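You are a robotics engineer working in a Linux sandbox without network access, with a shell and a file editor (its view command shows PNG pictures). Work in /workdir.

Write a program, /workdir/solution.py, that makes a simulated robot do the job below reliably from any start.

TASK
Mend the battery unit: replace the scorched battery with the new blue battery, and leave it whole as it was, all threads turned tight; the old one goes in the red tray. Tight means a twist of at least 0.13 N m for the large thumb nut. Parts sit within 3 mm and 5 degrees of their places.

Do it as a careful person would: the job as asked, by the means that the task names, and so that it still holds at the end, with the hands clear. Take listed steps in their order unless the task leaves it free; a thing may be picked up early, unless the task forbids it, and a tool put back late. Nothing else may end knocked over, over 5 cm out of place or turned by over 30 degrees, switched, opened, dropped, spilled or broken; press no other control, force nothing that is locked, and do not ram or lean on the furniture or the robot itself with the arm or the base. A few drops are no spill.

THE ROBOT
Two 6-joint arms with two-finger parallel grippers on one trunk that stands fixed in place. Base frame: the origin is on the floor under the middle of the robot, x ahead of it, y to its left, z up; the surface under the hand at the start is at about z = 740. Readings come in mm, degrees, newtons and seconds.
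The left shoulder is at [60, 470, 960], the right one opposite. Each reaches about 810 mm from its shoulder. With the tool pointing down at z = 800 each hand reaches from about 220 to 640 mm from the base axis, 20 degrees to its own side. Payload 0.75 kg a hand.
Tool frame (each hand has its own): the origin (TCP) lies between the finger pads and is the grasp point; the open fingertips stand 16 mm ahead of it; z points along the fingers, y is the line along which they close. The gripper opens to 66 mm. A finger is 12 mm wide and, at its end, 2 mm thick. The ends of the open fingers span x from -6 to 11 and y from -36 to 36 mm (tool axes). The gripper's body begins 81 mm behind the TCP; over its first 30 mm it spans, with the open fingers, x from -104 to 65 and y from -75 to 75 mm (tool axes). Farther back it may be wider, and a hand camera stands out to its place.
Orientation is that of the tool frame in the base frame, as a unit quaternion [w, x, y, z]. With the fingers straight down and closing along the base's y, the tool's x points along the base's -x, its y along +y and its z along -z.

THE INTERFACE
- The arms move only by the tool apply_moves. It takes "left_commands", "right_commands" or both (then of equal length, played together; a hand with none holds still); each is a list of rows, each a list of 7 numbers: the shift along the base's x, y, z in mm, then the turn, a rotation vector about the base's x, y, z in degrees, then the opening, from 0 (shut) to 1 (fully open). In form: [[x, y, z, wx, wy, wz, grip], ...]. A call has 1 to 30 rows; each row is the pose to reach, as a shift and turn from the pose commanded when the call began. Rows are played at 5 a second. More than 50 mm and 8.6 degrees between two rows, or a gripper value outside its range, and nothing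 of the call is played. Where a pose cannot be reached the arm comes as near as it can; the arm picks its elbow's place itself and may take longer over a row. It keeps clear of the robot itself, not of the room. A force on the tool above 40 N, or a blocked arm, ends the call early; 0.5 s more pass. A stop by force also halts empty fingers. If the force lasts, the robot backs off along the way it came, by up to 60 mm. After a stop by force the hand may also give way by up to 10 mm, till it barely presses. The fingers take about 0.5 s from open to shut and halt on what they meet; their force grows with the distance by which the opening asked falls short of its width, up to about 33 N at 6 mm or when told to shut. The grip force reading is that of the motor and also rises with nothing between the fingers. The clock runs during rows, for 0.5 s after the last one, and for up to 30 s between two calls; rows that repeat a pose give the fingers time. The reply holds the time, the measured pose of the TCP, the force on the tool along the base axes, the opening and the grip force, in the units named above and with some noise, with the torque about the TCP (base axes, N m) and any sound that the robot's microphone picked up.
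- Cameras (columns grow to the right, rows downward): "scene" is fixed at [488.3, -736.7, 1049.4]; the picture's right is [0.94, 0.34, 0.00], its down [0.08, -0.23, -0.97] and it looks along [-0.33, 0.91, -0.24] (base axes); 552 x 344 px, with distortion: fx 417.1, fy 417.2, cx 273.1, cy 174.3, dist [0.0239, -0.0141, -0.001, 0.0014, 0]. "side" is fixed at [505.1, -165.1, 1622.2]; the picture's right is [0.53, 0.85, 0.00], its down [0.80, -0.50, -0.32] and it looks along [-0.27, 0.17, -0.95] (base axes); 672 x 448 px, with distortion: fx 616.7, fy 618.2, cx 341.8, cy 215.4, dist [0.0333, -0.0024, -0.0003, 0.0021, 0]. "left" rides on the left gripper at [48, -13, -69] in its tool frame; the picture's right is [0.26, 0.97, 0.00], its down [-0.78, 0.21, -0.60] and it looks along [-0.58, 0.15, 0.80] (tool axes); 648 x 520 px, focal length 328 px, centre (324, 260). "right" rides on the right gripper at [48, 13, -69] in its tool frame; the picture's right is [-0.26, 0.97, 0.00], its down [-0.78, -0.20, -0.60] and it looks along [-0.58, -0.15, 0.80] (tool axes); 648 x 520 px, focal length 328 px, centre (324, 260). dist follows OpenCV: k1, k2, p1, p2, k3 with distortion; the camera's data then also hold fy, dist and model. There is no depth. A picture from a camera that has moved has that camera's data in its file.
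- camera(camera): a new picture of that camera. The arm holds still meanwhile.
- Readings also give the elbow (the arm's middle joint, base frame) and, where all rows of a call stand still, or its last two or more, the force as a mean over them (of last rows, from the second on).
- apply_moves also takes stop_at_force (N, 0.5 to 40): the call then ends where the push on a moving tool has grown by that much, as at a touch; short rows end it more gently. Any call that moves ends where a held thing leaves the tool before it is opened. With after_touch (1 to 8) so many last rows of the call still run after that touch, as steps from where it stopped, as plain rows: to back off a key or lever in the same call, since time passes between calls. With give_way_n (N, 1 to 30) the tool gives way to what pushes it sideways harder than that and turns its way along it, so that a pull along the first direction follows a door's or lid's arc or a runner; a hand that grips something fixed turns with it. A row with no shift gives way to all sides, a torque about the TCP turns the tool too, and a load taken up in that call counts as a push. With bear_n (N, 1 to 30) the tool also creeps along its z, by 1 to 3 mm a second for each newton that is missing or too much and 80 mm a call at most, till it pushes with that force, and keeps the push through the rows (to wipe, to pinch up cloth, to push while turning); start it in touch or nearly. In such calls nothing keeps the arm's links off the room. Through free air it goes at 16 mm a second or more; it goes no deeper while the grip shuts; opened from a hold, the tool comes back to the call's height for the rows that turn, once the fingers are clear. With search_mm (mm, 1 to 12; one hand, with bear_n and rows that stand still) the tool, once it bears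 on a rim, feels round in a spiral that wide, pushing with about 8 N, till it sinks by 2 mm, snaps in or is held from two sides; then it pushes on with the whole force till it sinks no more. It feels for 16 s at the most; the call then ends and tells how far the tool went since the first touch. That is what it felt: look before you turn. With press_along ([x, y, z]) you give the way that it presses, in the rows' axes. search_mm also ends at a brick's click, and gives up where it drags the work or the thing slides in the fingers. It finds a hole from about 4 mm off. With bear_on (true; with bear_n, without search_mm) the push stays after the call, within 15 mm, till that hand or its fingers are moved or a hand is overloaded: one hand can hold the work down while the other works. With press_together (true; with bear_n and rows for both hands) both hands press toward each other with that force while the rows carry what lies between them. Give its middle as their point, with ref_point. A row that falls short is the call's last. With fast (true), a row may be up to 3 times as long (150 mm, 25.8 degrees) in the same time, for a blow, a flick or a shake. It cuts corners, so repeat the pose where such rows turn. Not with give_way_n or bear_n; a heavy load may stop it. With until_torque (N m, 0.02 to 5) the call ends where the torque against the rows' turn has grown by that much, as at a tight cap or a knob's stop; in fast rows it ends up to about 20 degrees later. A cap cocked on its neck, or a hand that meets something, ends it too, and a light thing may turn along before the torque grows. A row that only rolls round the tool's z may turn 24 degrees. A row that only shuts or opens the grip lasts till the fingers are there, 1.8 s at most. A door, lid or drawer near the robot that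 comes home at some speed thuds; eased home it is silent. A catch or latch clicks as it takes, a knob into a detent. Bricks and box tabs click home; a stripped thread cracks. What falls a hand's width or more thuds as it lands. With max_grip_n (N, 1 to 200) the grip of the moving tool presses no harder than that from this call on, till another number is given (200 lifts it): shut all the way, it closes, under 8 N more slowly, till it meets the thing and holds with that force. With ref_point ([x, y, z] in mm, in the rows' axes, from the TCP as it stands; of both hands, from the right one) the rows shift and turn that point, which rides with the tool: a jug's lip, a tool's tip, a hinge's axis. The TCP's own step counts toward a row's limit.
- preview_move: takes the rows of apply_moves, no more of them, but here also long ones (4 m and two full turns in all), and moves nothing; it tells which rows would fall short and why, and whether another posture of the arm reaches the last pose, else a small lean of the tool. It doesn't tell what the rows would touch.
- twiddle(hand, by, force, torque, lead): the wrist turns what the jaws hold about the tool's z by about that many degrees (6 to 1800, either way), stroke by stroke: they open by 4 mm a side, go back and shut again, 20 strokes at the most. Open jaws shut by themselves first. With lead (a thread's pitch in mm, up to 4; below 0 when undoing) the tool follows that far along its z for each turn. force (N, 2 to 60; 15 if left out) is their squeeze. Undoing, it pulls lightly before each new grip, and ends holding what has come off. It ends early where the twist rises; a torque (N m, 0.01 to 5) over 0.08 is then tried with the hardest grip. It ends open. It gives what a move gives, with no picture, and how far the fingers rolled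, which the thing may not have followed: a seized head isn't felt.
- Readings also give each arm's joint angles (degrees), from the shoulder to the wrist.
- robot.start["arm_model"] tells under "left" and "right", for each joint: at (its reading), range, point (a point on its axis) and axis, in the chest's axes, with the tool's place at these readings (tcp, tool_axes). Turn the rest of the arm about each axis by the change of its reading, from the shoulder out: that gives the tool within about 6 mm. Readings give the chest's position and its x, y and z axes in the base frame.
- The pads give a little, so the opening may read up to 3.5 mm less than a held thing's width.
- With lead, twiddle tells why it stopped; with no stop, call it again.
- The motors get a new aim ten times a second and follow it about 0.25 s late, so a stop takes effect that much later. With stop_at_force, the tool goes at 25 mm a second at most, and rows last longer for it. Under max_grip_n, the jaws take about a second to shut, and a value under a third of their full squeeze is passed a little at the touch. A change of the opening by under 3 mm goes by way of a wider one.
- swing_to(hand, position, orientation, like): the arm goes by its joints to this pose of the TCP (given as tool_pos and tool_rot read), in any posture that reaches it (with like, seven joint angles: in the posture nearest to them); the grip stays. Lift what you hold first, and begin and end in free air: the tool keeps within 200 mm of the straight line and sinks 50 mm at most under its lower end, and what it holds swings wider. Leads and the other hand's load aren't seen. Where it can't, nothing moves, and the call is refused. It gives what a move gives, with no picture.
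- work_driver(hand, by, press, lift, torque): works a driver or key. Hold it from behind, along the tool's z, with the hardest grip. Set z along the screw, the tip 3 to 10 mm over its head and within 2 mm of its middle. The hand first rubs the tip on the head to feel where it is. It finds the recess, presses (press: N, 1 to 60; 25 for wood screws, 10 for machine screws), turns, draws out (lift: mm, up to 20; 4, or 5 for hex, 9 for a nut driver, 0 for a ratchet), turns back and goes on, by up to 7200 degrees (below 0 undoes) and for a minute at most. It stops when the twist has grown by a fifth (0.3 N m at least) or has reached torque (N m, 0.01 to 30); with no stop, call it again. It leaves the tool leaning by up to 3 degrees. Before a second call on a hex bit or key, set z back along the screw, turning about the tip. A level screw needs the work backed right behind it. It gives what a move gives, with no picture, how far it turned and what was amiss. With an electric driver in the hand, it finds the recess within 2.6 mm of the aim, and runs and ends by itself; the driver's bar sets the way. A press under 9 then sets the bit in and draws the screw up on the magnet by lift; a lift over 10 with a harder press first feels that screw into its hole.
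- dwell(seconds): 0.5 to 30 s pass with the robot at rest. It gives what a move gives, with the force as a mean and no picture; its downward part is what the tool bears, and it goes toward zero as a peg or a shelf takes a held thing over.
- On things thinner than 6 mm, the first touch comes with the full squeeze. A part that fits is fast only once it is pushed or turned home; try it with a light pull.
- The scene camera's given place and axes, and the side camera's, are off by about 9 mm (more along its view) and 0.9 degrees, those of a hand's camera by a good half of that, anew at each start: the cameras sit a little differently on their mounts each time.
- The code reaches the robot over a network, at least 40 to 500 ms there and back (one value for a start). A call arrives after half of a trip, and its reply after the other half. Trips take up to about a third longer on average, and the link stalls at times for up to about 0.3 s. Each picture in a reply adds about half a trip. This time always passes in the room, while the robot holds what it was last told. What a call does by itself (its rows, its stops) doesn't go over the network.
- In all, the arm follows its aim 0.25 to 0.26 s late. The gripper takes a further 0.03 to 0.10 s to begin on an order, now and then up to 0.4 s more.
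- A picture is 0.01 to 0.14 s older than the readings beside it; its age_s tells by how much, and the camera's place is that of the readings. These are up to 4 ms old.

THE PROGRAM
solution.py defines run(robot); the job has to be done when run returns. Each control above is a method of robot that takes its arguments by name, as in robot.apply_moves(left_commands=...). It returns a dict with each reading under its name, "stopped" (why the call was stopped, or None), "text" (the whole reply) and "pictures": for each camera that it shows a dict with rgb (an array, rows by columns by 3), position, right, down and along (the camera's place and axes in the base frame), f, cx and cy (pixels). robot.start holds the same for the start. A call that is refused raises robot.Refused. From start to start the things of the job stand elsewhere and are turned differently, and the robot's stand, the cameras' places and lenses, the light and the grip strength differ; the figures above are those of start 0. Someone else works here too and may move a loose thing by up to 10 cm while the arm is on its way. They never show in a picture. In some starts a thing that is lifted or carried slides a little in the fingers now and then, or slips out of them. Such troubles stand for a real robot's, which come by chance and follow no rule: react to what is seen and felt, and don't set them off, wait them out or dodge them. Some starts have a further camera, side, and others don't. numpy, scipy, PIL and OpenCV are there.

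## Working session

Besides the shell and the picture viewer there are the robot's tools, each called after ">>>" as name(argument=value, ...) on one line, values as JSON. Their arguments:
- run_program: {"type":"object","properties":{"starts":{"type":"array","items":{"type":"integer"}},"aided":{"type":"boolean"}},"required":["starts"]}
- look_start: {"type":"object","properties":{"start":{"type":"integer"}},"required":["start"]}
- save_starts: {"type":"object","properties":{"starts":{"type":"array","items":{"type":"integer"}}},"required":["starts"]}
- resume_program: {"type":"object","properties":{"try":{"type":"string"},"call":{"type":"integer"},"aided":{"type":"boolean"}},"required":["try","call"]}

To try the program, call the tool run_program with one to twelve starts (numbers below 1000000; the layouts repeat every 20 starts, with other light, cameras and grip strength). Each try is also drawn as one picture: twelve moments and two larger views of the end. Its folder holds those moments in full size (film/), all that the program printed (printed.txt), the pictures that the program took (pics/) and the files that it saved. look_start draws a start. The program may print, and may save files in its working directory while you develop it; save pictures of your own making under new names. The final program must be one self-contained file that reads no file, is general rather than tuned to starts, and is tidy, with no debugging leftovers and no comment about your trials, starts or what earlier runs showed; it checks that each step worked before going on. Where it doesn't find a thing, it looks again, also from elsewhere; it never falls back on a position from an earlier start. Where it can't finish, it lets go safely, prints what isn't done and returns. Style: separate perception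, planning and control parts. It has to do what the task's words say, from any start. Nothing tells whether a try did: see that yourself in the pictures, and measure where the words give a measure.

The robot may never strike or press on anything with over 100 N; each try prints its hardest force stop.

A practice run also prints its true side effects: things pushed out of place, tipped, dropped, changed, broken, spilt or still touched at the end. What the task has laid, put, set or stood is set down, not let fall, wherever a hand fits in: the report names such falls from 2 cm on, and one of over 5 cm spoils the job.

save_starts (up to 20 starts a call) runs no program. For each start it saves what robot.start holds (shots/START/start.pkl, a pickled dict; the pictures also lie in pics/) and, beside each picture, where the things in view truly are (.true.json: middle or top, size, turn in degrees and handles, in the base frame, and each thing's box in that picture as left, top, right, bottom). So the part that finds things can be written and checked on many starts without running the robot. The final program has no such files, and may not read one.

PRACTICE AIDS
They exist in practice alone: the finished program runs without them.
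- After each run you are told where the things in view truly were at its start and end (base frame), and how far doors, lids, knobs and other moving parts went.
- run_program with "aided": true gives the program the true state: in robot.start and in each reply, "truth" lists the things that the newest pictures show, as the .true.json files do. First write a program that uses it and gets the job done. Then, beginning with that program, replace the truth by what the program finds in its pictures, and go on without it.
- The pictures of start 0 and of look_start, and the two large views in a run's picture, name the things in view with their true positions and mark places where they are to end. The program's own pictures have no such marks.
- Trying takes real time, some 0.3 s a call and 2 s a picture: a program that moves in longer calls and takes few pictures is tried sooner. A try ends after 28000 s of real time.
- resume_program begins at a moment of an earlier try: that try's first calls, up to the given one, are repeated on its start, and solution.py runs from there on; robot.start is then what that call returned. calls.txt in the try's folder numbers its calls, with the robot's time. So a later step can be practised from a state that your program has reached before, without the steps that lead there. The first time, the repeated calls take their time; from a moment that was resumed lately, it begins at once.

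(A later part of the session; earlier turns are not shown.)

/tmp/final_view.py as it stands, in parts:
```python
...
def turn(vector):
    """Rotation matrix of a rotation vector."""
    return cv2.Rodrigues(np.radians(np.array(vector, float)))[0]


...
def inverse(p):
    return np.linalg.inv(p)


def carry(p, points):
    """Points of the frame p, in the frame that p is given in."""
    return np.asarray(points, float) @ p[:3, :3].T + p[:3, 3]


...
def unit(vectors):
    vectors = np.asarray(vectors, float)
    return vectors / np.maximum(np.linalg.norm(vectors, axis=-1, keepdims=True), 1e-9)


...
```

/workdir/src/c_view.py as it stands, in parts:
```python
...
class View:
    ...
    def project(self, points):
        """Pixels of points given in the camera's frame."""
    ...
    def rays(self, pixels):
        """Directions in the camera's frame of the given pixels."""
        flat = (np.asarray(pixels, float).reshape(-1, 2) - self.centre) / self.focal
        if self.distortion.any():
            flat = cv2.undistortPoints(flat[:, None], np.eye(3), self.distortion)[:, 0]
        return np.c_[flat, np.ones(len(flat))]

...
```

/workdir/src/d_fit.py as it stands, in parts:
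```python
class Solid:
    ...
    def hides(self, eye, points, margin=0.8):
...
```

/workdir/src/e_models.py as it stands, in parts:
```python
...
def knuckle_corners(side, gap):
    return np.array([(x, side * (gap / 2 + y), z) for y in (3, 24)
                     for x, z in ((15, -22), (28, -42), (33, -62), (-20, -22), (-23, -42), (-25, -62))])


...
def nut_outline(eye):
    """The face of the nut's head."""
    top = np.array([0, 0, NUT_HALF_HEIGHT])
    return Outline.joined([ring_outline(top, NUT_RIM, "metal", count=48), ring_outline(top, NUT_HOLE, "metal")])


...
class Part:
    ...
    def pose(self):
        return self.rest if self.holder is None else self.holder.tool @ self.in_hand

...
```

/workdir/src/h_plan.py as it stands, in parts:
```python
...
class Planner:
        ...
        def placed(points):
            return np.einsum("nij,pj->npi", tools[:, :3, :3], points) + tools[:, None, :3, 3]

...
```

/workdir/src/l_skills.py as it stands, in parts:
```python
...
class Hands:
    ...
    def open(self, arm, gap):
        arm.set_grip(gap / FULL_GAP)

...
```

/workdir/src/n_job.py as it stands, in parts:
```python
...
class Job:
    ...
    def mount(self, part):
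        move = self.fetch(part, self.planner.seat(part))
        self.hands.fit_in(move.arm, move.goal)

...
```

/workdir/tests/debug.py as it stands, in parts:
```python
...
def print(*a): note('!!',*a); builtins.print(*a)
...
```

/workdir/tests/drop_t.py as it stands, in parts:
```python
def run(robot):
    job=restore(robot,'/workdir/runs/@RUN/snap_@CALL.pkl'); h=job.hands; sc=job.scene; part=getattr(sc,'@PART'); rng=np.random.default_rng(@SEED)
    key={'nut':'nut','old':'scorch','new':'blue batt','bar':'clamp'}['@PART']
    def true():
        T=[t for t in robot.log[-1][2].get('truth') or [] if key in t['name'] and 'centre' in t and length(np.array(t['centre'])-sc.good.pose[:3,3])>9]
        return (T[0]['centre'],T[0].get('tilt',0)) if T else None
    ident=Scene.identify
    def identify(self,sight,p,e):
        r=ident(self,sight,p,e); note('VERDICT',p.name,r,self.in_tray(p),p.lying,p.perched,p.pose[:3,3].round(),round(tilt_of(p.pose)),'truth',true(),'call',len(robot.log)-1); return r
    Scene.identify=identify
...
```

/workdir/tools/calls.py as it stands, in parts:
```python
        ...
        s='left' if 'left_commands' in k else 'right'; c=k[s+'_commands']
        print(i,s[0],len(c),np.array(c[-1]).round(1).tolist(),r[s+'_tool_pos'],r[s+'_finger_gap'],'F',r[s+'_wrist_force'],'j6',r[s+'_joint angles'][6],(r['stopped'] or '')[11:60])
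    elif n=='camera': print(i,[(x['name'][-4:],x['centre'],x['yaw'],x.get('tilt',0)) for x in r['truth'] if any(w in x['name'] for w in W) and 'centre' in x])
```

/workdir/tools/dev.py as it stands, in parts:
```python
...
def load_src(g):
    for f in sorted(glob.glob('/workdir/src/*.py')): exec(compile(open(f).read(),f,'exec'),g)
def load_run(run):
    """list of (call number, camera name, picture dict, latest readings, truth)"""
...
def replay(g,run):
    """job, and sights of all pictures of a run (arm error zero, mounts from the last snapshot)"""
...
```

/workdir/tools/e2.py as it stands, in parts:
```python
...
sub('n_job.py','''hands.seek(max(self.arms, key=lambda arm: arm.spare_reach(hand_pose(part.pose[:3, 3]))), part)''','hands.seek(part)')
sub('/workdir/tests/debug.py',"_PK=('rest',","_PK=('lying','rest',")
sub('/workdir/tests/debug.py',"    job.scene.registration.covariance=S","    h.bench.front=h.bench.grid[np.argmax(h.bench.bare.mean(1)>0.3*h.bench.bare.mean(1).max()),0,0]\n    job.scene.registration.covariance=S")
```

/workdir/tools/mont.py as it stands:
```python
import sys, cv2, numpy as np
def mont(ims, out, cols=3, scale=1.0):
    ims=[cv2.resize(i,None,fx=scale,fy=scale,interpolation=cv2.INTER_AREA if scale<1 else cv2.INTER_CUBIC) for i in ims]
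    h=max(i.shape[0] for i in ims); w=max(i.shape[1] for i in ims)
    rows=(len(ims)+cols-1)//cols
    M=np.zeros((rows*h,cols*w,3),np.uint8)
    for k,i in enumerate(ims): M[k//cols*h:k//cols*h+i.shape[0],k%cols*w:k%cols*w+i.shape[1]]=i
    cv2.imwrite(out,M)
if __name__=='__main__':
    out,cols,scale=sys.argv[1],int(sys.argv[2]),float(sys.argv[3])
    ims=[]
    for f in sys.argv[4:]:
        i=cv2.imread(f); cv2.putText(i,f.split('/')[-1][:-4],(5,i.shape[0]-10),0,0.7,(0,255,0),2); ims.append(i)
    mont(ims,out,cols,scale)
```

```bash
cd /workdir/tools && cat crop.py; cat dev.py | head -80; ls ../runs/058_start30 | head -20; ls ../runs/058_start30/pics | wc -l
```

```text
"""crop.py run name call...: crops about the true place of a thing (by the stated camera)"""
from dev import *
L,P=load_run('../runs/'+sys.argv[1]); name=sys.argv[2]; ims=[]
want=list(map(int,sys.argv[3:]))
for i,c,p,l,t in P:
    if want and i not in want: continue
    T=[x for x in t or [] if name in x['name'] and 'centre' in x]
    if not T: continue
    d=np.array(T[0]['centre'])-p['position']; z=d@p['along']; u=p['f']*(d@p['right'])/z+p['cx']; v=p['f']*(d@p['down'])/z+p['cy']
    r=int(p['f']*(max(T[0]['size'])*0.7+22)/z); im=cv2.copyMakeBorder(cv2.imread(p['file']),300,300,300,300,0)
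    if not(0<u<648 and 0<v<520): continue
    cr=cv2.resize(im[int(v)+300-r:int(v)+300+r,int(u)+300-r:int(u)+300+r],(300,300),interpolation=cv2.INTER_CUBIC)
    cv2.putText(cr,'%d z%d t%d'%(i,z,T[0].get('tilt',0)),(5,20),0,0.6,(0,160,0),2); ims.append(cr)
mont(ims[:20],'../view/a.jpg',5,1)
import sys,glob,json,pickle,os
sys.path.insert(0,'/workdir/tools')
import numpy as np, cv2
np.set_printoptions(precision=2,suppress=True,linewidth=220)
from mont import mont
def load_src(g):
    for f in sorted(glob.glob('/workdir/src/*.py')): exec(compile(open(f).read(),f,'exec'),g)
def load_run(run):
    """list of (call number, camera name, picture dict, latest readings, truth)"""
    L=pickle.load(open(run+'/log.pkl','rb'))
    F=[f for f in sorted(glob.glob(run+'/pics/*.png'),key=lambda f:int(os.path.basename(f).split('_')[0])) if not os.path.basename(f).startswith('000_')]
    out=[];last=L[0][2];k=len(F)-sum(len(r.get('pictures') or {}) for n,kw,r in L[1:])
    for i,(n,kw,r) in enumerate(L):
        if 'left_tool_pos' in r: last=r
        if i and r.get('pictures'):
            for c,p in r['pictures'].items():
                p=dict(p); assert F[k].endswith(c+'.png'),(F[k],c); p['rgb']=cv2.imread(F[k])[...,::-1]; p['file']=F[k]; k+=1
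                out.append((i,c,p,last,r.get('truth')))
    return L,out
class FakeRobot:
    class Refused(Exception): pass
    def __init__(s,start): s.start=start; s.log=[0]
def replay(g,run):
    """job, and sights of all pictures of a run (arm error zero, mounts from the last snapshot)"""
    L,P=load_run(run); F=sorted(glob.glob(run+'/snap_*.pkl'),key=lambda f:int(f.split('_')[-1][:-4]))
    job=g['Job'](FakeRobot(pickle.load(open(F[0],'rb'))['start'] if F else L[0][2])); A={a.side:a for a in job.arms}
    if F:
        for a,d in zip(job.arms,pickle.load(open(F[-1],'rb'))['arms']): a.mount=d['mount']
    S={}
    for i,c,p,last,t in P:
        job.hands.rig.readings=last; S[i]=g['Sight'](g['View'](p),A[c]); S[i].file=p['file']; S[i].truth=t
    return job,S,L
def overlay(g,job,sight,parts,im=None):
    im=cv2.imread(sight.file) if im is None else im
    for part in parts:
        o=job.scene._outline(sight,job.scene._placed(part,part.pose))
        for x,y in sight.view.project(g['carry'](g['inverse'](sight.camera),o.points)):
            if 0<=x<2000 and 0<=y<2000: cv2.circle(im,(int(x*16),int(y*16)),12,(0,255,0),-1,cv2.LINE_AA,4)
    return im
calls.txt
film
film.png
log.pkl
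notes.txt
pics
printed.txt
snap_106.pkl
snap_126.pkl
snap_148.pkl
snap_17.pkl
snap_204.pkl
snap_241.pkl
snap_254.pkl
snap_266.pkl
snap_277.pkl
snap_289.pkl
snap_301.pkl
snap_313.pkl
snap_325.pkl
260
```

```bash
cd /workdir/tools && cat > /tmp/v.py <<'E'
import sys; sys.path.insert(0,'/workdir/tools')
from dev import *
L,P=load_run('/workdir/runs/'+sys.argv[1]); want=list(map(int,sys.argv[2:])); ims=[]
for i,c,p,l,t in P:
    if i in want:
        im=cv2.imread(p['file'])[150:450,190:490]; im=cv2.resize(im,(600,600),interpolation=cv2.INTER_CUBIC); cv2.putText(im,str(i),(5,25),0,0.8,(0,200,0),2); ims.append(im)
mont(ims,'/workdir/view/a.jpg',3,1)
E
python3 /tmp/v.py 058_start30 252 254 270 275 277 298; sed -n 1,200p ../src/d_fit.py
```

```text
class Solid:
    """A convex body, given by its faces; it hides what lies behind it."""

    def __init__(self, normals, distances):
        self.normals, self.distances = unit(normals), np.array(distances, float)

    @staticmethod
    def box(half):
        return Solid(np.r_[np.eye(3), -np.eye(3)], np.r_[half, half])

    @staticmethod
    def disc(radius, low, high):
        rim = ring_outline(np.zeros(3), 1.0, "dark", count=12).out
        return Solid(np.r_[rim, [(0, 0, 1), (0, 0, -1)]], [radius] * 12 + [high, -low])

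    @staticmethod
    def hull(points):
        faces = ConvexHull(points).equations
        return Solid(faces[:, :3], -faces[:, 3])

    def placed(self, p):
        normals = self.normals @ p[:3, :3].T
        return Solid(normals, self.distances + normals @ p[:3, 3])

    def shrunk_toward(self, eye):
        """A small copy near the eye, which hides all that is seen in line with the body."""
        return Solid(self.normals, self.distances / 3 + 2 / 3 * self.normals @ eye)

    def hides(self, eye, points, margin=0.8):
        room = self.distances + margin - self.normals @ eye
        rate = (points - eye) @ self.normals.T
        crossing = room / np.where(np.abs(rate) < 1e-9, 1e-9, rate)
        enters = np.where(rate < 0, crossing, 0.0).max(1)
        leaves = np.where(rate >= 0, crossing, 1.0).min(1)
        return np.maximum(enters, 0.0) < np.minimum(leaves, 1.0)


def in_sight(outline, eye, solids):
    seen = np.ones(len(outline), bool)
    for solid in solids:
        seen &= ~solid.hides(eye, outline.points)
    return outline[seen]


# What align() finds.  step: how the pivot has to be nudged; spread: the covariance of that step;
# support: the share of the visible outline that lies on edges; points: how many of its points do;
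# surprise: by how many standard deviations the step exceeds what was expected.
Fit = namedtuple("Fit", "step spread support points surprise")


def align(view, camera, outline_from, pivot, doubt, reaches, start=np.zeros(6)):
    """Move a model until its outline lies on the picture's edges.

    outline_from(shift) gives the visible outline of the model when moved by shift.  The model moves
    and turns about the pivot; doubt is the covariance of that step.  Edges are sought ever more
    closely, by the reaches in pixels."""
    prior = np.linalg.inv(doubt)
    step, to_camera = start, inverse(camera)
    for reach in reaches:
        frame = nudged(pivot, step)
        outline = outline_from(frame @ inverse(pivot)).placed(to_camera)
        outline = outline[(outline.points[:, 2] > 20) & view.contains(view.project(outline.points), 4)]
        if len(outline) < 5:
            return Fit(np.zeros(6), doubt, 0.0, 0, 0.0)
        pixels, normals = image_normals(view, outline)
        distance, clarity = find_edges(view, pixels, normals, outline.tone, reach)
        targets = pixels + distance[:, None] * normals
        local = carry(inverse(to_camera @ frame), outline.points)

        def misses(trial):
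            seen = view.project(carry(to_camera @ nudged(pivot, trial), local))
            return ((seen - targets) * normals).sum(1)

        miss = misses(step)
        slope = np.stack([(misses(step + 0.01 * e) - miss) / 0.01 for e in np.eye(6)], 1)
        for scale in np.geomspace(reach, max(0.6, reach / 4), 5):
            weight = 0.5 * clarity * outline.trust / (1 + (miss / scale) ** 2) ** 2
            information = slope.T @ (slope * weight[:, None]) + prior
            step = step - np.linalg.solve(information, slope.T @ (weight * miss) + prior @ step)
            miss = misses(step)
    on_edge = (np.abs(miss) < 1.2) & (clarity > 0.3)
    return Fit(step, np.linalg.inv(information), float(outline.trust @ on_edge / outline.trust.sum()),
               int(on_edge.sum()), float(np.sqrt(step @ prior @ step)))


def likely_steps(view, camera, outline, pivot, span, count=3):
    """Try an outline all over a span (across, up and round) of the pivot; returns the steps that
    lay it best on the picture's edges."""
    to_camera = inverse(camera)
    seen = outline.placed(to_camera)
    outline = outline[(seen.points[:, 2] > 20) & view.contains(view.project(seen.points), -30)]
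    outline = outline[::len(outline) // 150 + 1]
    if len(outline) < 10:
        return []
    seen, local = outline.placed(to_camera), carry(inverse(pivot), outline.points)
    normals = image_normals(view, seen)[1]
    size = 4.5 * np.median(seen.points[:, 2]) / view.focal[0]
    across, up, round_ = (np.arange(-count, count + 1) * size * stride for count, stride
                          in zip(np.minimum(span // (size * np.array([1, 2.5, 1.4])), (15, 2, 5)), (1, 2.5, 1.4)))
    slides = np.stack(np.meshgrid(across, across, [0.0]), -1).reshape(-1, 3)
    trials = np.array([(0, 0, z, 0, 0, yaw) for z in up for yaw in round_])
    scores = np.zeros((len(trials), len(slides)))
    for k, trial in enumerate(trials):
        pixels = view.project(carry(to_camera @ pivot, carry(nudged(np.eye(4), trial), local) + slides[:, None]))
        inner, outer = (view.sample(pixels + side * normals, view.smooth) for side in (-3.5, 3.5))
        contrast = fall_in_tone(inner - outer, outline.tone) / (np.maximum(inner, outer).max(2) + 0.3)
        scores[k] = (np.clip(contrast / 0.2, -0.5, 1) * view.contains(pixels)) @ outline.trust
    steps = []
    for _ in range(count):
        k, s = np.unravel_index(scores.argmax(), scores.shape)
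        steps.append(trials[k] + np.r_[slides[s], 0, 0, 0])
        scores[:, np.linalg.norm(slides - slides[s], axis=1) < 3 * size] = -np.inf
    return steps


def merit(fit):
    return fit.points * fit.support - fit.surprise ** 2


def best_fit(view, camera, outline_from, pivot, doubt):
    """align() from where the model is expected and, unless that fits well, from other likely starts."""
    fits = [align(view, camera, outline_from, pivot, doubt, (10, 6, 4, 3, 2))]
    if fits[0].support < 0.85:
        deviation = np.sqrt(np.diag(doubt))
        span = 3 * np.array([deviation[:2].max() + 1, deviation[2], deviation[5]])
        fits += [align(view, camera, outline_from, pivot, doubt, (6, 4, 3, 2), step)
                 for step in likely_steps(view, camera, outline_from(np.eye(4)), pivot, span)]
    return max(fits, key=merit)


def best_overlay(view, outline, middle, reach):
    """Slide an outline, given in the camera's frame around a middle point, over the picture's grain.
    Returns the best score within the reach, and the direction in which the middle lies then."""
    scale, centre = view.focal[0] / max(middle[2], 20.0), view.project(middle)
    if len(outline) < 10:
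        return 0.0, middle
    pixels, normals = image_normals(view, outline)
    x, y = normals.T
    one_way, either_way = np.c_[0 * normals, normals], np.c_[x * x - y * y, 2 * x * y, 0 * normals]
    wanted = np.where(outline.tone.any(1)[:, None], one_way, either_way)
    cells = np.rint(pixels - centre).astype(int)
    size, reach = np.abs(cells).max(), int(reach * scale)
    kernel = np.zeros((2 * size + 1, 2 * size + 1, 4), np.float32)
    np.add.at(kernel, (cells[:, 1] + size, cells[:, 0] + size), wanted * outline.trust[:, None])
    around = np.stack(np.meshgrid(*2 * [np.arange(-size - reach, size + reach + 1)]), -1) + np.rint(centre)
    patch = view.sample(around, view.grain) * view.contains(around)[..., None]
    _, score, _, place = cv2.minMaxLoc(cv2.matchTemplate(patch, kernel, cv2.TM_CCORR))
    return score, view.rays(np.rint(centre) + place - reach)[0]
```

View /workdir/view/a.jpg

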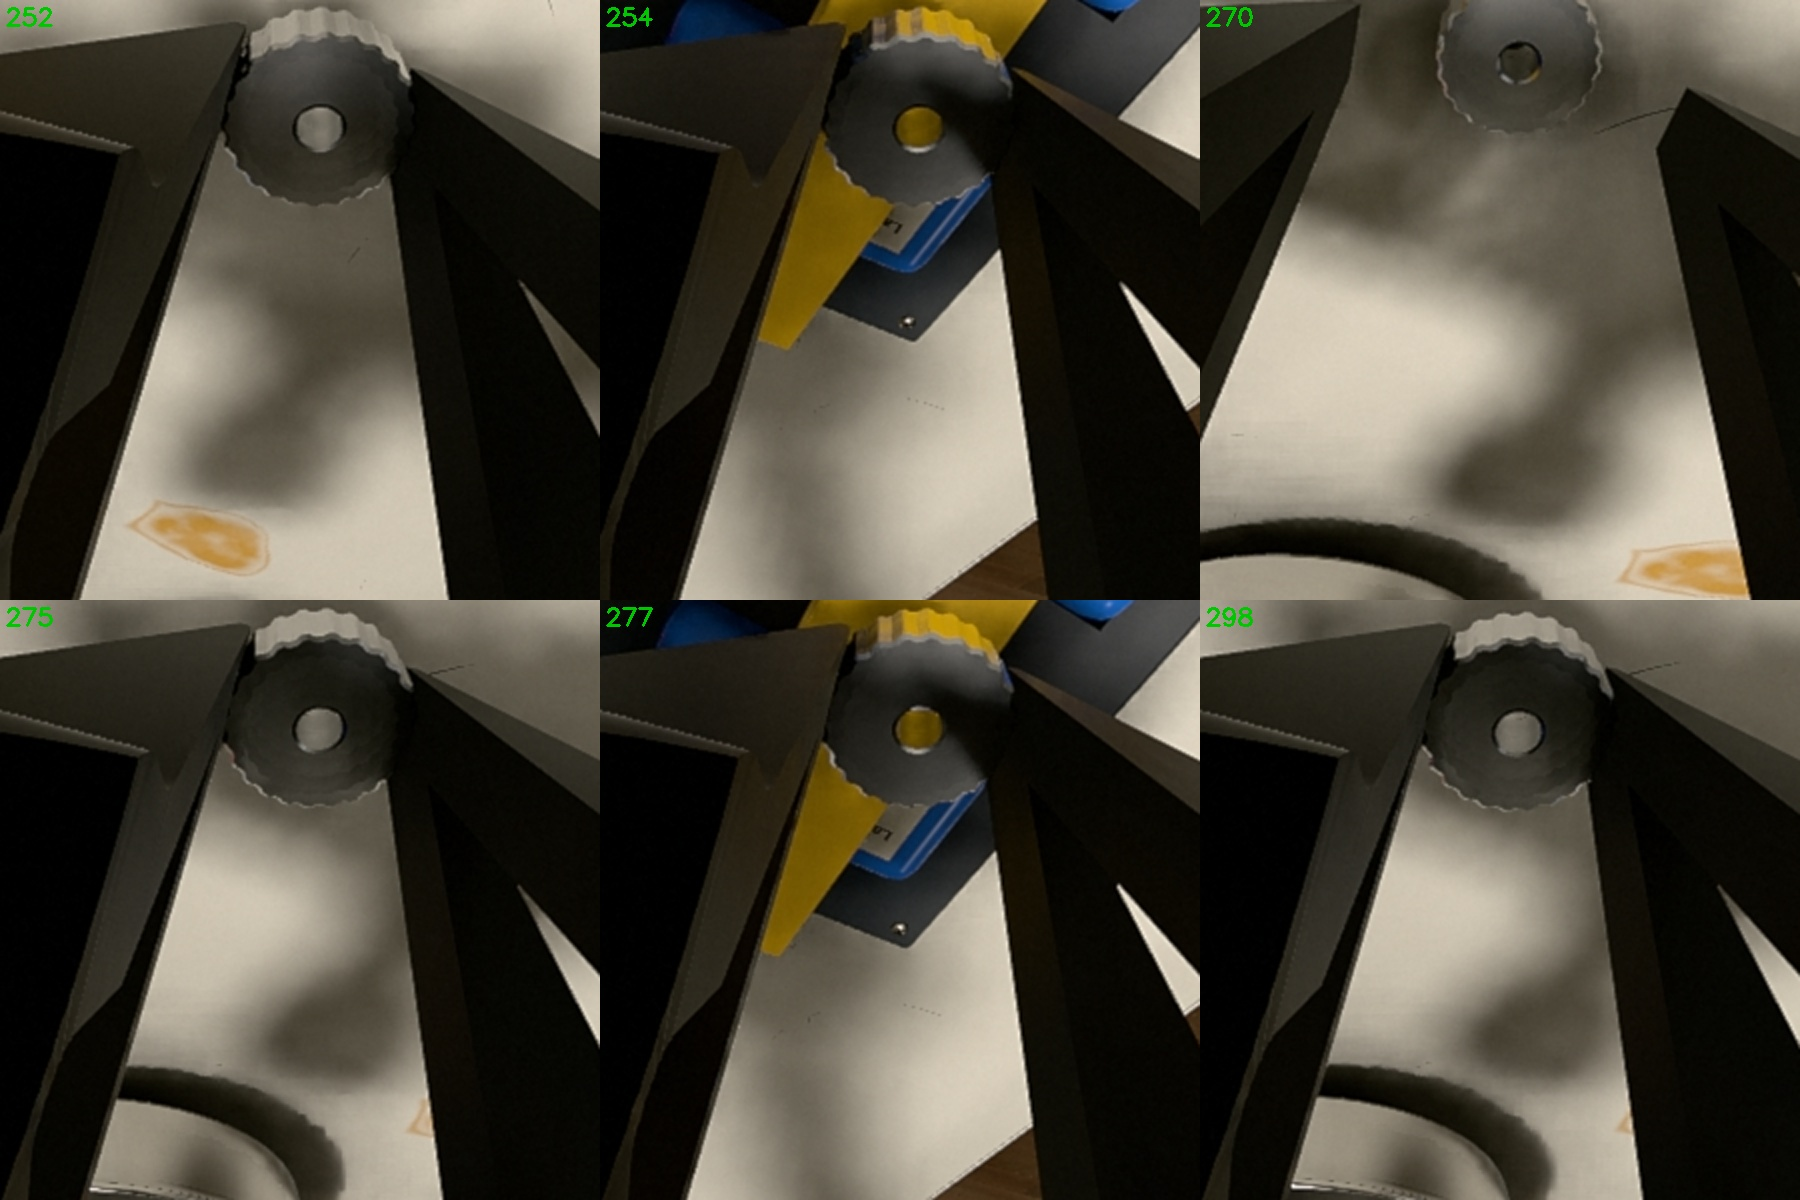

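```bash
cd /workdir && for r in runs/058_start* runs/048_start* runs/047_start*; do echo $r; grep "^mount" $r/notes.txt | cut -c1-120;  grep -A1 "^look" $r/notes.txt | grep "fit thumb nut" | awk '{printf "%s/%s ", $5,$6}'; echo; done; sed -n 1,130p src/e_models.py
```

```text
runs/058_start30
mount left 0.99 [-6.45  5.3   7.61 -0.16  0.06  0.13]
mount right 0.98 [-2.31 -4.46  6.68 -0.17 -0.05 -0.1 ]
0.89/24 0.79/22 0.70/23 0.53/19 0.52/16 0.60/15 0.53/17 0.56/14 0.56/14 0.59/19 0.58/18 0.52/12 0.46/11 0.67/14 0.64/14 0.62/16 0.65/17 0.62/15 0.61/14 0.50/12 0.52/13 0.64/16 0.70/16 0.56/15 0.61/14 0.52/13 0.71/15 0.65/15 0.76/16 0.68/17 0.53/17 0.58/14 0.65/15 0.70/16 0.61/14 
runs/058_start32
mount left 0.97 [ 3.12  1.14 -2.89 -0.09  0.23 -0.27]
mount right 0.98 [ 2.28 -1.21 -9.31 -0.11 -0.1  -0.06]
0.73/38 0.85/44 0.79/44 0.86/50 0.86/48 
runs/058_start33
mount left 0.97 [ 1.59 -2.33  3.61 -0.17 -0.19 -0.33]
mount right 0.83 [ 8.31 -0.12 14.62 -0.03  0.45 -0.75]
0.81/44 0.85/46 0.84/47 0.86/48 0.84/47 
runs/058_start35
mount left 0.97 [ 0.58  4.2   1.67 -0.46  0.    0.3 ]
mount right 1.00 [-6.39 -1.78 -1.11 -0.13 -0.27 -0.08]
0.77/40 0.74/39 0.74/43 0.79/46 0.76/44 
runs/058_start44
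mount left 0.95 [-0.04  5.24  0.4   0.27  0.03  0.01]
mount right 1.00 [-0.88  5.69  8.04  0.03 -0.04  0.42]
0.80/41 0.78/40 0.81/47 0.72/42 0.61/34 
runs/058_start49
mount left 0.96 [ 0.16  4.93 10.72 -0.25 -0.07  0.01]
mount right 0.98 [-0.33  5.93 -2.65 -0.04 -0.23  0.43]
0.68/34 0.82/41 0.85/47 0.78/45 0.81/47 
runs/048_start22
mount left 0.97 [-2.69  4.18 -6.76  0.03  0.09  0.02]
mount right 0.99 [ 3.04  1.05  3.32 -0.08 -0.28  0.4 ]
0.75/36 0.96/45 0.93/54 0.79/46 0.74/43 
runs/048_start23
mount left 0.98 [-0.6   0.74 -1.96 -0.25  0.15  0.25]
mount right 0.99 [-1.72 -2.12  5.46  0.11 -0.24 -0.16]
0.81/46 0.82/46 0.71/40 0.72/41 0.78/42 
runs/048_start25
mount left 0.96 [-0.47  0.3   0.61 -0.13  0.1   0.22]
mount right 0.98 [-3.5  -2.52  3.88 -0.08  0.08 -0.2 ]
0.83/45 0.74/40 0.72/39 0.89/48 0.89/48 
runs/048_start26
mount left 0.96 [-2.12  1.32  1.08 -0.04  0.25  0.23]
mount right 0.99 [-4.06 -1.96 -1.07 -0.11 -0.15  0.24]
0.80/44 0.75/41 0.83/43 0.75/40 0.80/43 
runs/048_start27
mount left 0.95 [ 0.64  2.8   4.97 -0.37  0.09 -0.29]
mount right 0.99 [ 2.53 -0.63 -0.39 -0.24 -0.07 -0.37]
0.91/51 0.79/45 0.78/46 0.62/31 0.71/35 
runs/048_start28
mount left 0.96 [  0.03   1.15 -13.57  -0.12   0.07  -0.27]
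mount right 0.94 [ 0.19  2.93 -0.42  0.12 -0.12 -0.43]
0.84/47 0.71/40 0.60/35 0.77/46 0.72/43 
runs/047_start12
mount left 0.98 [-1.47  1.14 -1.61  0.21  0.17 -0.4 ]
mount right 0.98 [ 2.88 -4.71 -3.   -0.06 -0.1   0.3 ]
0.83/43 0.79/41 0.70/39 0.88/49 0.86/50 
runs/047_start13
mount left 0.97 [-6.27 -0.85  1.56  0.01  0.16  0.09]
mount right 0.97 [ 0.73 -3.99 -8.41  0.07  0.02 -0.42]
0.82/41 0.85/41 0.77/37 0.76/39 0.75/38 
runs/047_start16
mount left 0.97 [-2.31  2.85  1.17 -0.34 -0.03  0.24]
mount right 0.98 [-3.06 -2.98  0.07 -0.06 -0.08  0.15]
0.73/38 0.80/41 0.88/52 0.83/49 0.81/48 
runs/047_start6
mount left 0.99 [ 2.08  4.36  0.83 -0.03  0.06 -0.5 ]
mount right 0.98 [-4.65  0.25 -2.02  0.11 -0.07  0.14]
0.88/49 0.85/47 0.80/45 0.82/46 0.79/44 
runs/047_start7
mount left 0.97 [  1.01  -0.17 -13.43  -0.02   0.23   0.21]
mount right 0.99 [-0.81 -0.76  2.08  0.33 -0.13  0.01]
0.88/46 0.53/27 0.73/38 0.81/43 0.73/38 0.67/35 0.86/43 0.83/43 
runs/047_start8
mount left 0.98 [-4.32 -1.73 -8.6  -0.02 -0.05  0.36]
mount right 0.99 [-0.21 -1.83 -4.09 -0.01 -0.03  0.6 ]
0.86/49 0.71/42 0.67/41 0.79/41 0.73/38 0.77/40 


# ======================================================================================
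# Perception: models of the parts and of the fingers
# ======================================================================================

def finger_corner(side, gap, back, near, outer):
    """A corner of a finger's cross-section, so far back from its tip."""
    y = gap / 2 + (TIP_THICKNESS + FLARE_OUTER * back if outer else FLARE_INNER * back)
    return np.array([TIP_X[near] + FLARE_X[near] * back, side * y, TIP_Z - back])


def finger_outline(gap):
    parts = []
    for side in (-1, 1):
        corner = lambda back, near, outer: finger_corner(side, gap, back, near, outer)
        parts += [line_outline(corner(2, 1, 1), corner(32, 1, 1), (1, 0.2 * side, 0), "dark"),
                  line_outline(corner(2, 0, 0), corner(50, 0, 0), (-1, -side, 0), "dark"),
                  line_outline(corner(0, 0, 0) + (1, 0, 0), corner(0, 1, 0) - (1, 0, 0),
                               (0, -side, 0.3), "dark", spacing=1.0)]
    return Outline.joined(parts)


def knuckle_corners(side, gap):
    return np.array([(x, side * (gap / 2 + y), z) for y in (3, 24)
                     for x, z in ((15, -22), (28, -42), (33, -62), (-20, -22), (-23, -42), (-25, -62))])


def finger_solids(gap):
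    solids = []
    for side in (-1, 1):
        blade = [finger_corner(side, gap, back, near, outer)
                 for back in (0, 60) for near in (0, 1) for outer in (0, 1)]
        solids += [Solid.hull(blade), Solid.hull(knuckle_corners(side, gap))]
    return solids


def case_outline(eye):
    middle = np.array([0, 0, DECK - CASE_HALF[2]])
    parts = [box_outline(eye - middle, CASE_HALF, CASE_ROUNDING, "dark", foot_trust=0.0).placed(pose(middle))]
    for side in (-1, 1):
        parts.append(rectangle_outline(np.array([0, side * POCKET_Y, DECK]), POCKET_HALF, "dark", 0.3))
    return Outline.joined(parts)


def battery_outline(eye, tone):
    parts = [box_outline(eye, BATTERY_HALF, BATTERY_ROUNDING, tone, foot_trust=0.3)]
    if eye[2] > BATTERY_HALF[2]:
        parts.append(rectangle_outline(np.array([0, 0, BATTERY_HALF[2]]), LABEL_HALF, "light"))
    return Outline.joined(parts)


def bar_outline(eye):
    parts = [box_outline(eye, BAR_HALF, 0.0, "yellow", foot_trust=0.7)]
    top = BAR_HALF[2] * np.sign(eye[2])
    for y, radius in ((-PIN_Y, BAR_END_HOLE), (0, BAR_HOLE), (PIN_Y, BAR_END_HOLE)):
        parts.append(ring_outline(np.array([0, y, top]), radius, -np.array(TONES["yellow"]), count=10))
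    return Outline.joined(parts)


def tray_outline(eye):
    return box_outline(eye, TRAY_HALF, 1.0, "red", foot_trust=0.3)


def nut_outline(eye):
    """The face of the nut's head."""
    top = np.array([0, 0, NUT_HALF_HEIGHT])
    return Outline.joined([ring_outline(top, NUT_RIM, "metal", count=48), ring_outline(top, NUT_HOLE, "metal")])


def nut_marks(eye):
    """What tells how the nut lies: its contour, its flutes, its dark hole, and the collar's near edge,
    which counts against it where the plain face should be.  Each kind of mark shares a weight."""
    way, end = unit(eye), np.sign(eye[2])
    head = Solid.disc(NUT_RIM - 1.2, COLLAR_TOP + 1.2, NUT_HALF_HEIGHT)
    collar = Solid.disc(COLLAR_RADIUS - 1.2, -NUT_HALF_HEIGHT, COLLAR_TOP)
    contour = [in_sight(cylinder_outline(eye, NUT_RIM, COLLAR_TOP, NUT_HALF_HEIGHT, "metal"), eye, [collar])]
    marks = []
    if way[2] > -0.8:
        below = cylinder_outline(eye, COLLAR_RADIUS, -NUT_HALF_HEIGHT, COLLAR_TOP, "metal")
        contour.append(in_sight(below, eye, [head]))
    if abs(way[2]) < 0.8:
        side = Outline.joined(ring_outline((0, 0, z), NUT_RIM, "metal", count=36) for z in (0, 2, 4))
        side = side[side.out @ way > 0.35]
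        marks.append((Outline(side.points, (0, 0, 1), side.along, "metal"), 0.7 * ramp(abs(way[2]), 0.9, 0.3)))
    if abs(way[2]) > 0.3:
        edge = Outline.joined(ring_outline((0, 0, end * z), COLLAR_RADIUS, "metal", count=36) for z in (6, 4.7))
        weight = 0.4 * ramp(abs(way[2]), 0.2, 0.8)
        marks += [(ring_outline((0, 0, end * NUT_HALF_HEIGHT), NUT_HOLE - 0.2, "dark"), weight),
                  (edge[edge.out @ unit(way * (1, 1, 0)) > 0.5], -end * weight)]
    return Outline.joined(mark.placed(np.eye(4), weight / max(len(mark), 1))
                          for mark, weight in [(Outline.joined(contour), 1.0)] + marks)


def calibrate_mount(view, mount, gap):
    """The camera's place on the hand, from the outline of the open fingers."""
    outline = finger_outline(gap)
    seen = outline.placed(inverse(mount))
    normals = image_normals(view, seen)[1]
    across, deep = np.arange(-10, 10.1, 1.0), np.arange(-18, 18.1, 1.5)
    shifts = np.stack(np.meshgrid(across, across, deep), -1).reshape(-1, 3)
    pixels = view.project(seen.points - shifts[:, None])
    image = cv2.GaussianBlur(np.log(view.rgb.max(2) + 0.1), (0, 0), 1.5)
    contrast = view.sample(pixels + 3 * normals, image) - view.sample(pixels - 3 * normals, image)
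    best = shifts[(np.clip(contrast, 0, 0.8) * view.contains(pixels)).mean(1).argmax()]
    mount = mount @ pose(best)
    fit = align(view, mount, outline.placed, mount, np.diag(np.square([4, 4, 6, 0.35, 0.35, 0.35])), (6, 4, 3, 2))
    return mount @ inverse(nudged(np.eye(4), fit.step)), fit


# Seen from above, a part is a set of bands: each has, or lacks, a colour between two distances
# from the part's contour (below 0 is inside).  What it stands in the way with is a set of blocks.
Band = namedtuple("Band", "colour sign inner outer")
Block = namedtuple("Block", "centre half top")


UPRIGHT, ON_SIDE, UPSIDE_DOWN = 0, 90, 180    # how far a part has rolled over


class Part:
    """A thing of the job.  Its frame has z upward; one that has toppled lies rolled about its hinge
    in that frame.  While a hand holds it, its pose follows that hand."""

    def __init__(self, name, size, outline, solid, bands, blocks=None, rounding=0.0, hinge=(0, 1, 0), ways=()):
        self.name, self.bands, self.rounding = name, bands, rounding
        self._size, self._outline, self._solid, self._blocks = np.array(size, float), outline, solid, blocks
        self.hinge, self.ways = np.array(hinge, float), [(UPRIGHT, 0), *ways]    # each way to lie has a yaw
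        self.lying = UPRIGHT
        self.rest = None         # where it was seen last
        self.known = False       # it is believed to be there still
```

```bash
cd /workdir && cat src/b_shapes.py | sed -n 1,260p; sed -n 1,150p src/f_scene.py
```

```text
# ======================================================================================
# What the parts and the hands measure
# ======================================================================================

BENCH = 740.0

# The case's frame lies on the bench under the stud, y along the bar.
CASE_HALF = np.array([50.05, 76.15, 11.8])
CASE_ROUNDING = 1.6
DECK = 23.6
POCKET_Y = 34.0
POCKET_HALF = np.array([34.8, 19.3])
POCKET_FLOOR = 14.0
STUD_TOP, STUD_RADIUS = 50.0, 3.0
PIN_Y, PIN_TOP, PIN_RADIUS = 66.0, 41.0, 2.0

# The frames of the loose parts lie in their middles.
BATTERY_HALF = np.array([34.0, 18.5, 9.5])
BATTERY_ROUNDING = 6.1
LABEL_HALF = np.array([25.2, 11.1])
BAR_HALF = np.array([14.0, 74.0, 5.0])
BAR_HOLE, BAR_END_HOLE = 3.5, 2.85
NUT_RADIUS, NUT_RIM, NUT_HALF_HEIGHT, NUT_HOLE = 12.0, 11.7, 6.0, 3.0
COLLAR_RADIUS, COLLAR_TOP = 6.2, -2.0    # under the nut's fluted head
THREAD_PITCH, THREAD_LENGTH = 0.8, 5.0
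TRAY_HALF = np.array([62.5, 52.5, 13.0])
TRAY_WALL = 4.0

# A finger's tip in the tool frame, and how the finger widens behind it, per mm.
TIP_Z, TIP_X, TIP_THICKNESS = 16.0, (-1.17, 8.56), 2.17
FLARE_X, FLARE_INNER, FLARE_OUTER = (-0.36, 0.205), 0.1, 0.432
FULL_GAP = 66.0

# The lowest corners of the hand's camera and body in the tool frame.
HAND_CORNERS = np.array([(80, -25, -55), (80, 25, -55), (50, 0, -55), (55, -60, -81), (55, 60, -81),
                         (0, -75, -81), (0, 75, -81), (-60, -60, -81), (-60, 60, -81),
                         (-104, -30, -81), (-104, 30, -81), (-75, 0, -81)], float)

# The robot keeps its hand off its own platform.  For heights of the hand's middle, the least x that it allows:
# with the hand turned any way, and with the hand's narrow side, the camera's, toward the platform.
HAND_MIDDLE = (0, 0, -60)
KEEP_OFF = ((823, 862, 890, 930), (250, 235, 220, 170))
KEEP_OFF_NARROW = ((823, 835, 930), (240, 205, 170))


# ======================================================================================
# Perception: where the parts are
# ======================================================================================

class Sight:
    """A picture of a hand's camera, with where the hand was."""

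    def __init__(self, view, arm):
        self.view, self.arm = view, arm
        self.joints, self.place, self.finger_solids = arm.joints, arm.place, finger_solids(arm.gap)

    @property
    def tool(self):
        return self.arm.true_pose(self.joints, self.place)

    @property
    def camera(self):
        return self.tool @ self.arm.mount

    @property
    def fingers(self):
        tool = self.tool
        return [solid.placed(tool) for solid in self.finger_solids]

    def level(self, seen, z):
        """The level pose at height z that lies on the same line of sight as the seen one."""
        eye = self.camera[:3, 3]
        return level_pose(*(eye + (seen[:3, 3] - eye) * (z - eye[2]) / (seen[2, 3] - eye[2])), yaw_of(seen))

    def shows_well(self, place):
        """Whether a place lies close by, well inside the picture, and is seen aslant."""
        way, local = place - self.camera[:3, 3], carry(inverse(self.camera), place)
        return (length(way) < 190 and length(way[:2]) > 0.25 * length(way)
                and self.view.contains(self.view.project(local), 50))

    def plan(self, grid, names, solids):
        """The named colours at a grid of points, from -1 (not at all) to 1; 0 where hidden."""
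        camera = self.camera
        local = carry(inverse(camera), grid)
        pixels = self.view.project(local)
        seen = self.view.contains(pixels, 1) & (local[..., 2] > 20)
        for solid in self.fingers + solids:
            seen[seen] = ~solid.hides(camera[:3, 3], grid[seen], margin=1.5)
        return {name: (2 * self.view.sample(pixels, self.view.colours[name]) - 1) * seen for name in names}


class Registration:
    """A Kalman filter for how far the arms' readings are off, and for where the case stands.

    An arm's error is an offset of each joint, a shift of its foot, and a passing rest at the tool
    that changes with the posture.  The filter's last three numbers are the case's x, y and yaw."""

    LASTING = (1.5, 0.6, 0.7, 3.5, 2.0, 3.0, 4.0, 3.0, 2.0)
    PASSING = (0.8, 0.8, 0.7, 0.4, 0.5, 0.25)

    def __init__(self, arms):
        self.columns = {arm: np.arange(15 * k, 15 * k + 15) for k, arm in enumerate(arms)}
        self.covariance = np.diag(np.square(np.r_[np.tile(self.LASTING + self.PASSING, len(arms)), 0, 0, 0]))
        self.looked_from = {arm: arm.tool for arm in arms}
        for arm in arms:    # the joints' offsets largely cancel in the tool's place
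            effect = self._tool_effect(arm, arm.joints)[:3]
            gain = self.covariance @ effect.T @ np.linalg.inv(self.doubt(effect) + 5.0 ** 2 * np.eye(3))
            self.covariance -= gain @ effect @ self.covariance

    def _tool_effect(self, arm, joints):
        effect = np.zeros((6, len(self.covariance)))
        effect[:, self.columns[arm]] = np.c_[arm.kinematics.forward(joints)[1], np.eye(6)[:, :3], np.eye(6)]
        return effect

    def effect(self, sight, pivot, case=None):
        """The step that the pivot seems to make for each of the filter's numbers; it may ride on the case."""
        def lever(origin):
            result = np.eye(6)
            result[:3, 3:] = np.radians(np.cross(np.eye(3), pivot[:3, 3] - origin[:3, 3])).T
            return np.kron(np.eye(2), pivot[:3, :3].T) @ result

        effect = -lever(sight.tool) @ self._tool_effect(sight.arm, sight.joints)
        if case is not None:
            effect[:, -3:] = lever(case)[:, (0, 1, 5)]
        return effect

    def doubt(self, effect):
        return effect @ self.covariance @ effect.T

    def learn(self, effect, doubt, fit):
        """Correct the arms by a fit; returns the correction of the case."""
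        gain = self.covariance @ effect.T @ np.linalg.inv(doubt)
        self.covariance = (self.covariance + self.covariance.T) / 2 + gain @ (fit.spread - doubt) @ gain.T
        change = gain @ fit.step
        for arm, columns in self.columns.items():
            arm.error = arm.error + change[columns]
        return np.r_[change[-3:-1], 0, 0, 0, change[-1]]

    def follow(self, arm):
        """Let the passing error fade by the way that the arm has gone since it last looked."""
        way, self.looked_from[arm] = motion(self.looked_from[arm], arm.tool), arm.tool
        keep = np.exp(-0.03 - (length(way[:3]) + length(way[3:])) / 150)
        passing = self.columns[arm][-6:]
        self.covariance[passing] *= keep
        self.covariance[:, passing] *= keep
        self.covariance[passing, passing] += (1 - keep ** 2) * np.square(self.PASSING)
        arm.error = arm.error * np.r_[np.ones(9), np.full(6, keep)]

    def loosen_case(self, shift, yaw):
        self.covariance[-3:, -3:] += np.diag(np.square([shift, shift, yaw]))


def peaks(scores, grid, count):
    """The best few scores of some layers over a grid, well apart; each with its layer and its place."""
    found = []
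    while scores.max() > 0.3 and len(found) < count:
        layer, row, column = np.unravel_index(scores.argmax(), scores.shape)
        found.append((scores.max(), layer, grid[row, column, :2]))
        scores = scores * (np.linalg.norm(grid - grid[row, column], axis=2) > 25)
    return found


Match = namedtuple("Match", "merit pose lying")


class Scene:
    """The parts, and how they are found and followed in pictures."""

    # How far a part may be from where it is expected: three shifts and three turns.
    FIXED = (0.2, 0.2, 0.2, 0.15, 0.15, 0.1)
    NEAR = (4, 4, 0.4, 0.4, 0.4, 3)
    FOUND = (12, 12, 10, 3, 3, 8)
    FALLEN = (8, 8, 2, 1, 1, 10)
    LOOSE = (8, 8, 10, 8, 8, 8)
    HELD = (3, 3, 3, 3, 3, 3)

    def __init__(self, arms):
        self.registration, self.bench = Registration(arms), BenchMap(self)
        self.case, self.bar, self.nut, self.tray = case_part(), bar_part(), nut_part(), tray_part()
        self.good = battery_part("good battery", "blue")
        self.old = battery_part("scorched battery", "brown")
        self.new = battery_part("new battery", "blue")
        self.parts = [self.case, self.tray, self.good, self.old, self.new, self.bar, self.nut]
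        self.case.rest, self.case.mounted = level_pose(0, 0, BENCH), True
        for part in (self.good, self.old, self.bar, self.nut):
            part.rest, part.mounted = self.seat(part), True

    def seat(self, part):
        """Where the part belongs.  The case's y points from the scorched battery to the good one."""
        middle = POCKET_FLOOR + BATTERY_HALF[2]
        bar = middle + BATTERY_HALF[2] + BAR_HALF[2]
        places = {self.good: (0, POCKET_Y, middle), self.old: (0, -POCKET_Y, middle),
                  self.new: (0, -POCKET_Y, middle), self.bar: (0, 0, bar),
```

```bash
cd /workdir/tools && cat > /tmp/o.py <<'E'
import sys; sys.path.insert(0,'/workdir/tools')
from dev import *
g={}; load_src(g); exec(open('/workdir/tests/debug.py').read(),g)
globals().update({k:v for k,v in g.items() if not k.startswith('__')})
job,S,L=replay(g,'/workdir/runs/058_start30')
ims=[]
for i in (252,275):
    s=S[i]; print('mount',s.arm.mount[:3,3])
    eye=s.arm.mount[:3,3]
    o=nut_outline(eye).placed(pose((3.5,0,13)) @ pose(rotation=turn((180,0,0))))
    im=cv2.imread(s.file)
    for k,sol in enumerate(s.finger_solids):
        print(k, sol.hides(eye,o.points).sum(), len(o))
    hid=np.any([sol.hides(eye,o.points) for sol in s.finger_solids],0)
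    for (x,y),h in zip(s.view.project(carry(inverse(s.arm.mount),o.points)),hid):
        cv2.circle(im,(int(x*16),int(y*16)),14,(0,0,255) if h else (0,255,0),-1,cv2.LINE_AA,4)
    for side in (-1,1):
        for x,y in s.view.project(carry(inverse(s.arm.mount),knuckle_corners(side,21.5))):
            if abs(x)<3000 and abs(y)<3000: cv2.circle(im,(int(x*16),int(y*16)),40,(255,0,255),-1,cv2.LINE_AA,4)
    ims.append(cv2.resize(im,None,fx=1.4,fy=1.4))
mont(ims,'/workdir/view/a.jpg',2,1)
E
python3 /tmp/o.py
```

```text
mount [ 38.35 -16.48 -64.96]
0 5 64
1 23 64
2 5 64
3 0 64
mount [ 38.35 -16.48 -64.96]
0 7 64
1 31 64
2 7 64
3 0 64
```

View /workdir/view/a.jpg

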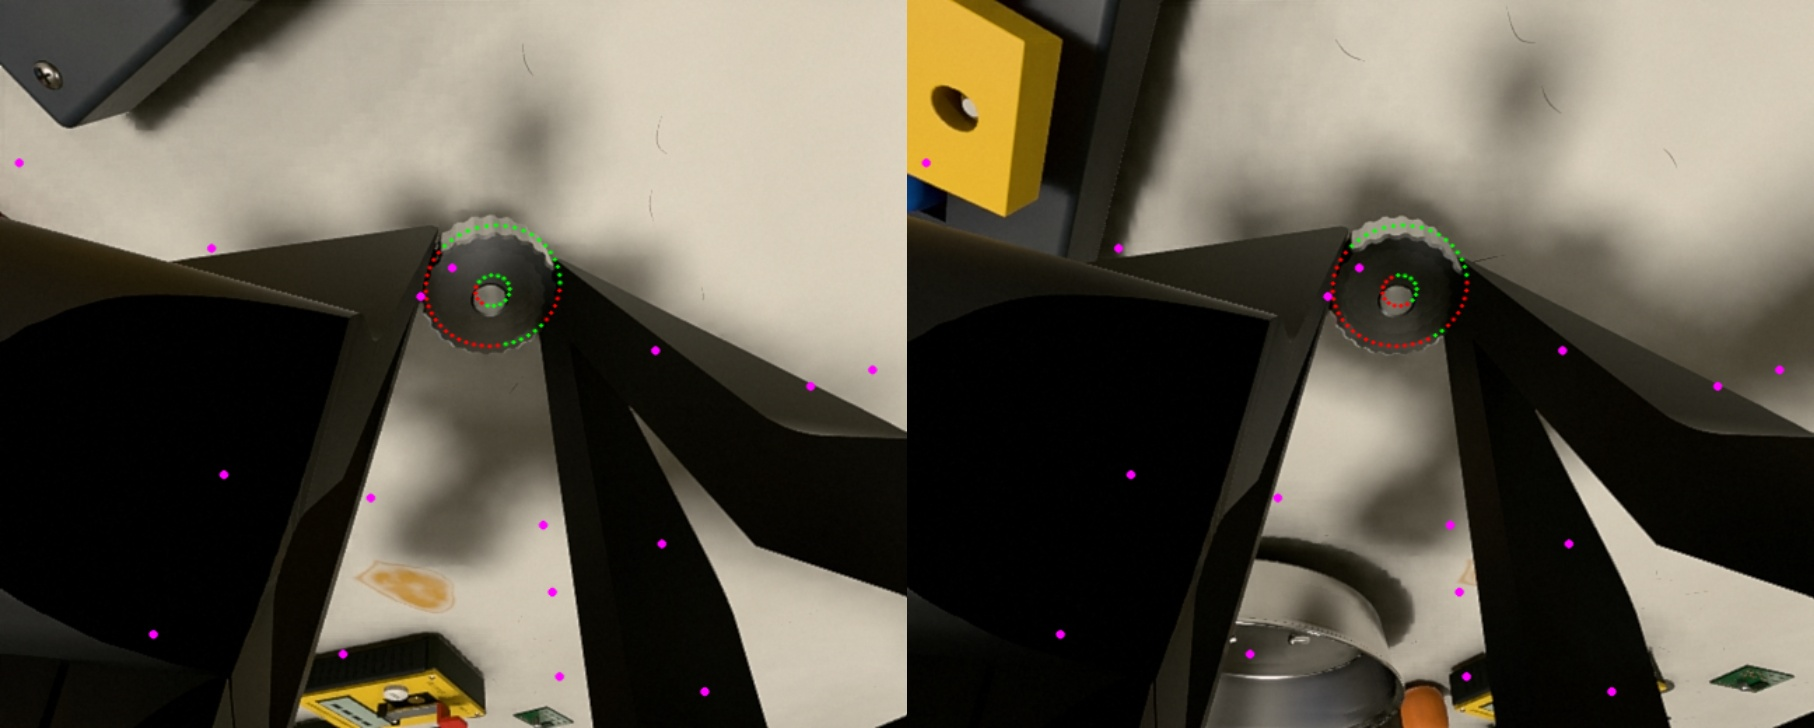

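```bash
cd /workdir/tools && grep -n "knuckle_corners" ../src/*.py; cat > mask.py <<'E'
"""mask.py: the fingers' mask over pictures of several runs"""
from dev import *
g={}; load_src(g); exec(open('/workdir/tests/debug.py').read(),g)
globals().update({k:v for k,v in g.items() if not k.startswith('__')})
ims=[]
for run in sys.argv[2:]:
    job,S,L=replay(g,'/workdir/runs/'+run)
    want=float(sys.argv[1])
    for side in ('left',):
        c=[(abs(L[i][2].get(side+'_finger_gap',99)-want) if 0 else 0,i) for i in S]
        best=None
        last=None
        for i,(n,kw,r) in enumerate(L):
            if side+'_finger_gap' in r: last=r[side+'_finger_gap']
            if i in S and S[i].arm.side==side and (best is None or abs(last-want)<best[0]-1): best=(abs(last-want),i)
        s=S[best[1]]; eye=s.arm.mount[:3,3]; print(run,best,eye)
        uv=np.stack(np.meshgrid(np.arange(0,648,2),np.arange(0,520,2)),-1).reshape(-1,2).astype(float)
        pts=carry(s.arm.mount,unit(s.view.rays(uv))*150)
        hid=np.any([sol.hides(eye,pts) for sol in s.finger_solids],0).reshape(260,324).astype(np.uint8)
        im=cv2.imread(s.file); im=(255*(im/255.)**0.6).astype(np.uint8)
        cs=cv2.findContours(cv2.resize(hid,(648,520),interpolation=0),cv2.RETR_LIST,cv2.CHAIN_APPROX_NONE)[0]
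        cv2.drawContours(im,cs,-1,(0,0,255),1); ims.append(im)
mont(ims,'/workdir/view/a.jpg',3,1)
E
python3 mask.py 21.5 058_start30 058_start49 048_start28 047_start13 058_start44 047_start7
```

```text
../src/e_models.py:24:def knuckle_corners(side, gap):
../src/e_models.py:34:        solids += [Solid.hull(blade), Solid.hull(knuckle_corners(side, gap))]
../src/h_plan.py:70:        knuckles = placed(np.concatenate([knuckle_corners(side, self.grip(part).opening) for side in (-1, 1)]))
058_start30 (1.0, 94) [ 38.35 -16.48 -64.96]
058_start49 (14.700000000000003, 188) [ 38.53  -9.69 -62.24]
048_start28 (14.700000000000003, 142) [ 55.44 -14.32 -79.47]
047_start13 (0.8999999999999986, 87) [ 46.65 -18.5  -66.13]
058_start44 (14.700000000000003, 159) [ 44.19 -11.4  -70.71]
047_start7 (14.5, 143) [ 56.64 -13.62 -78.57]
```

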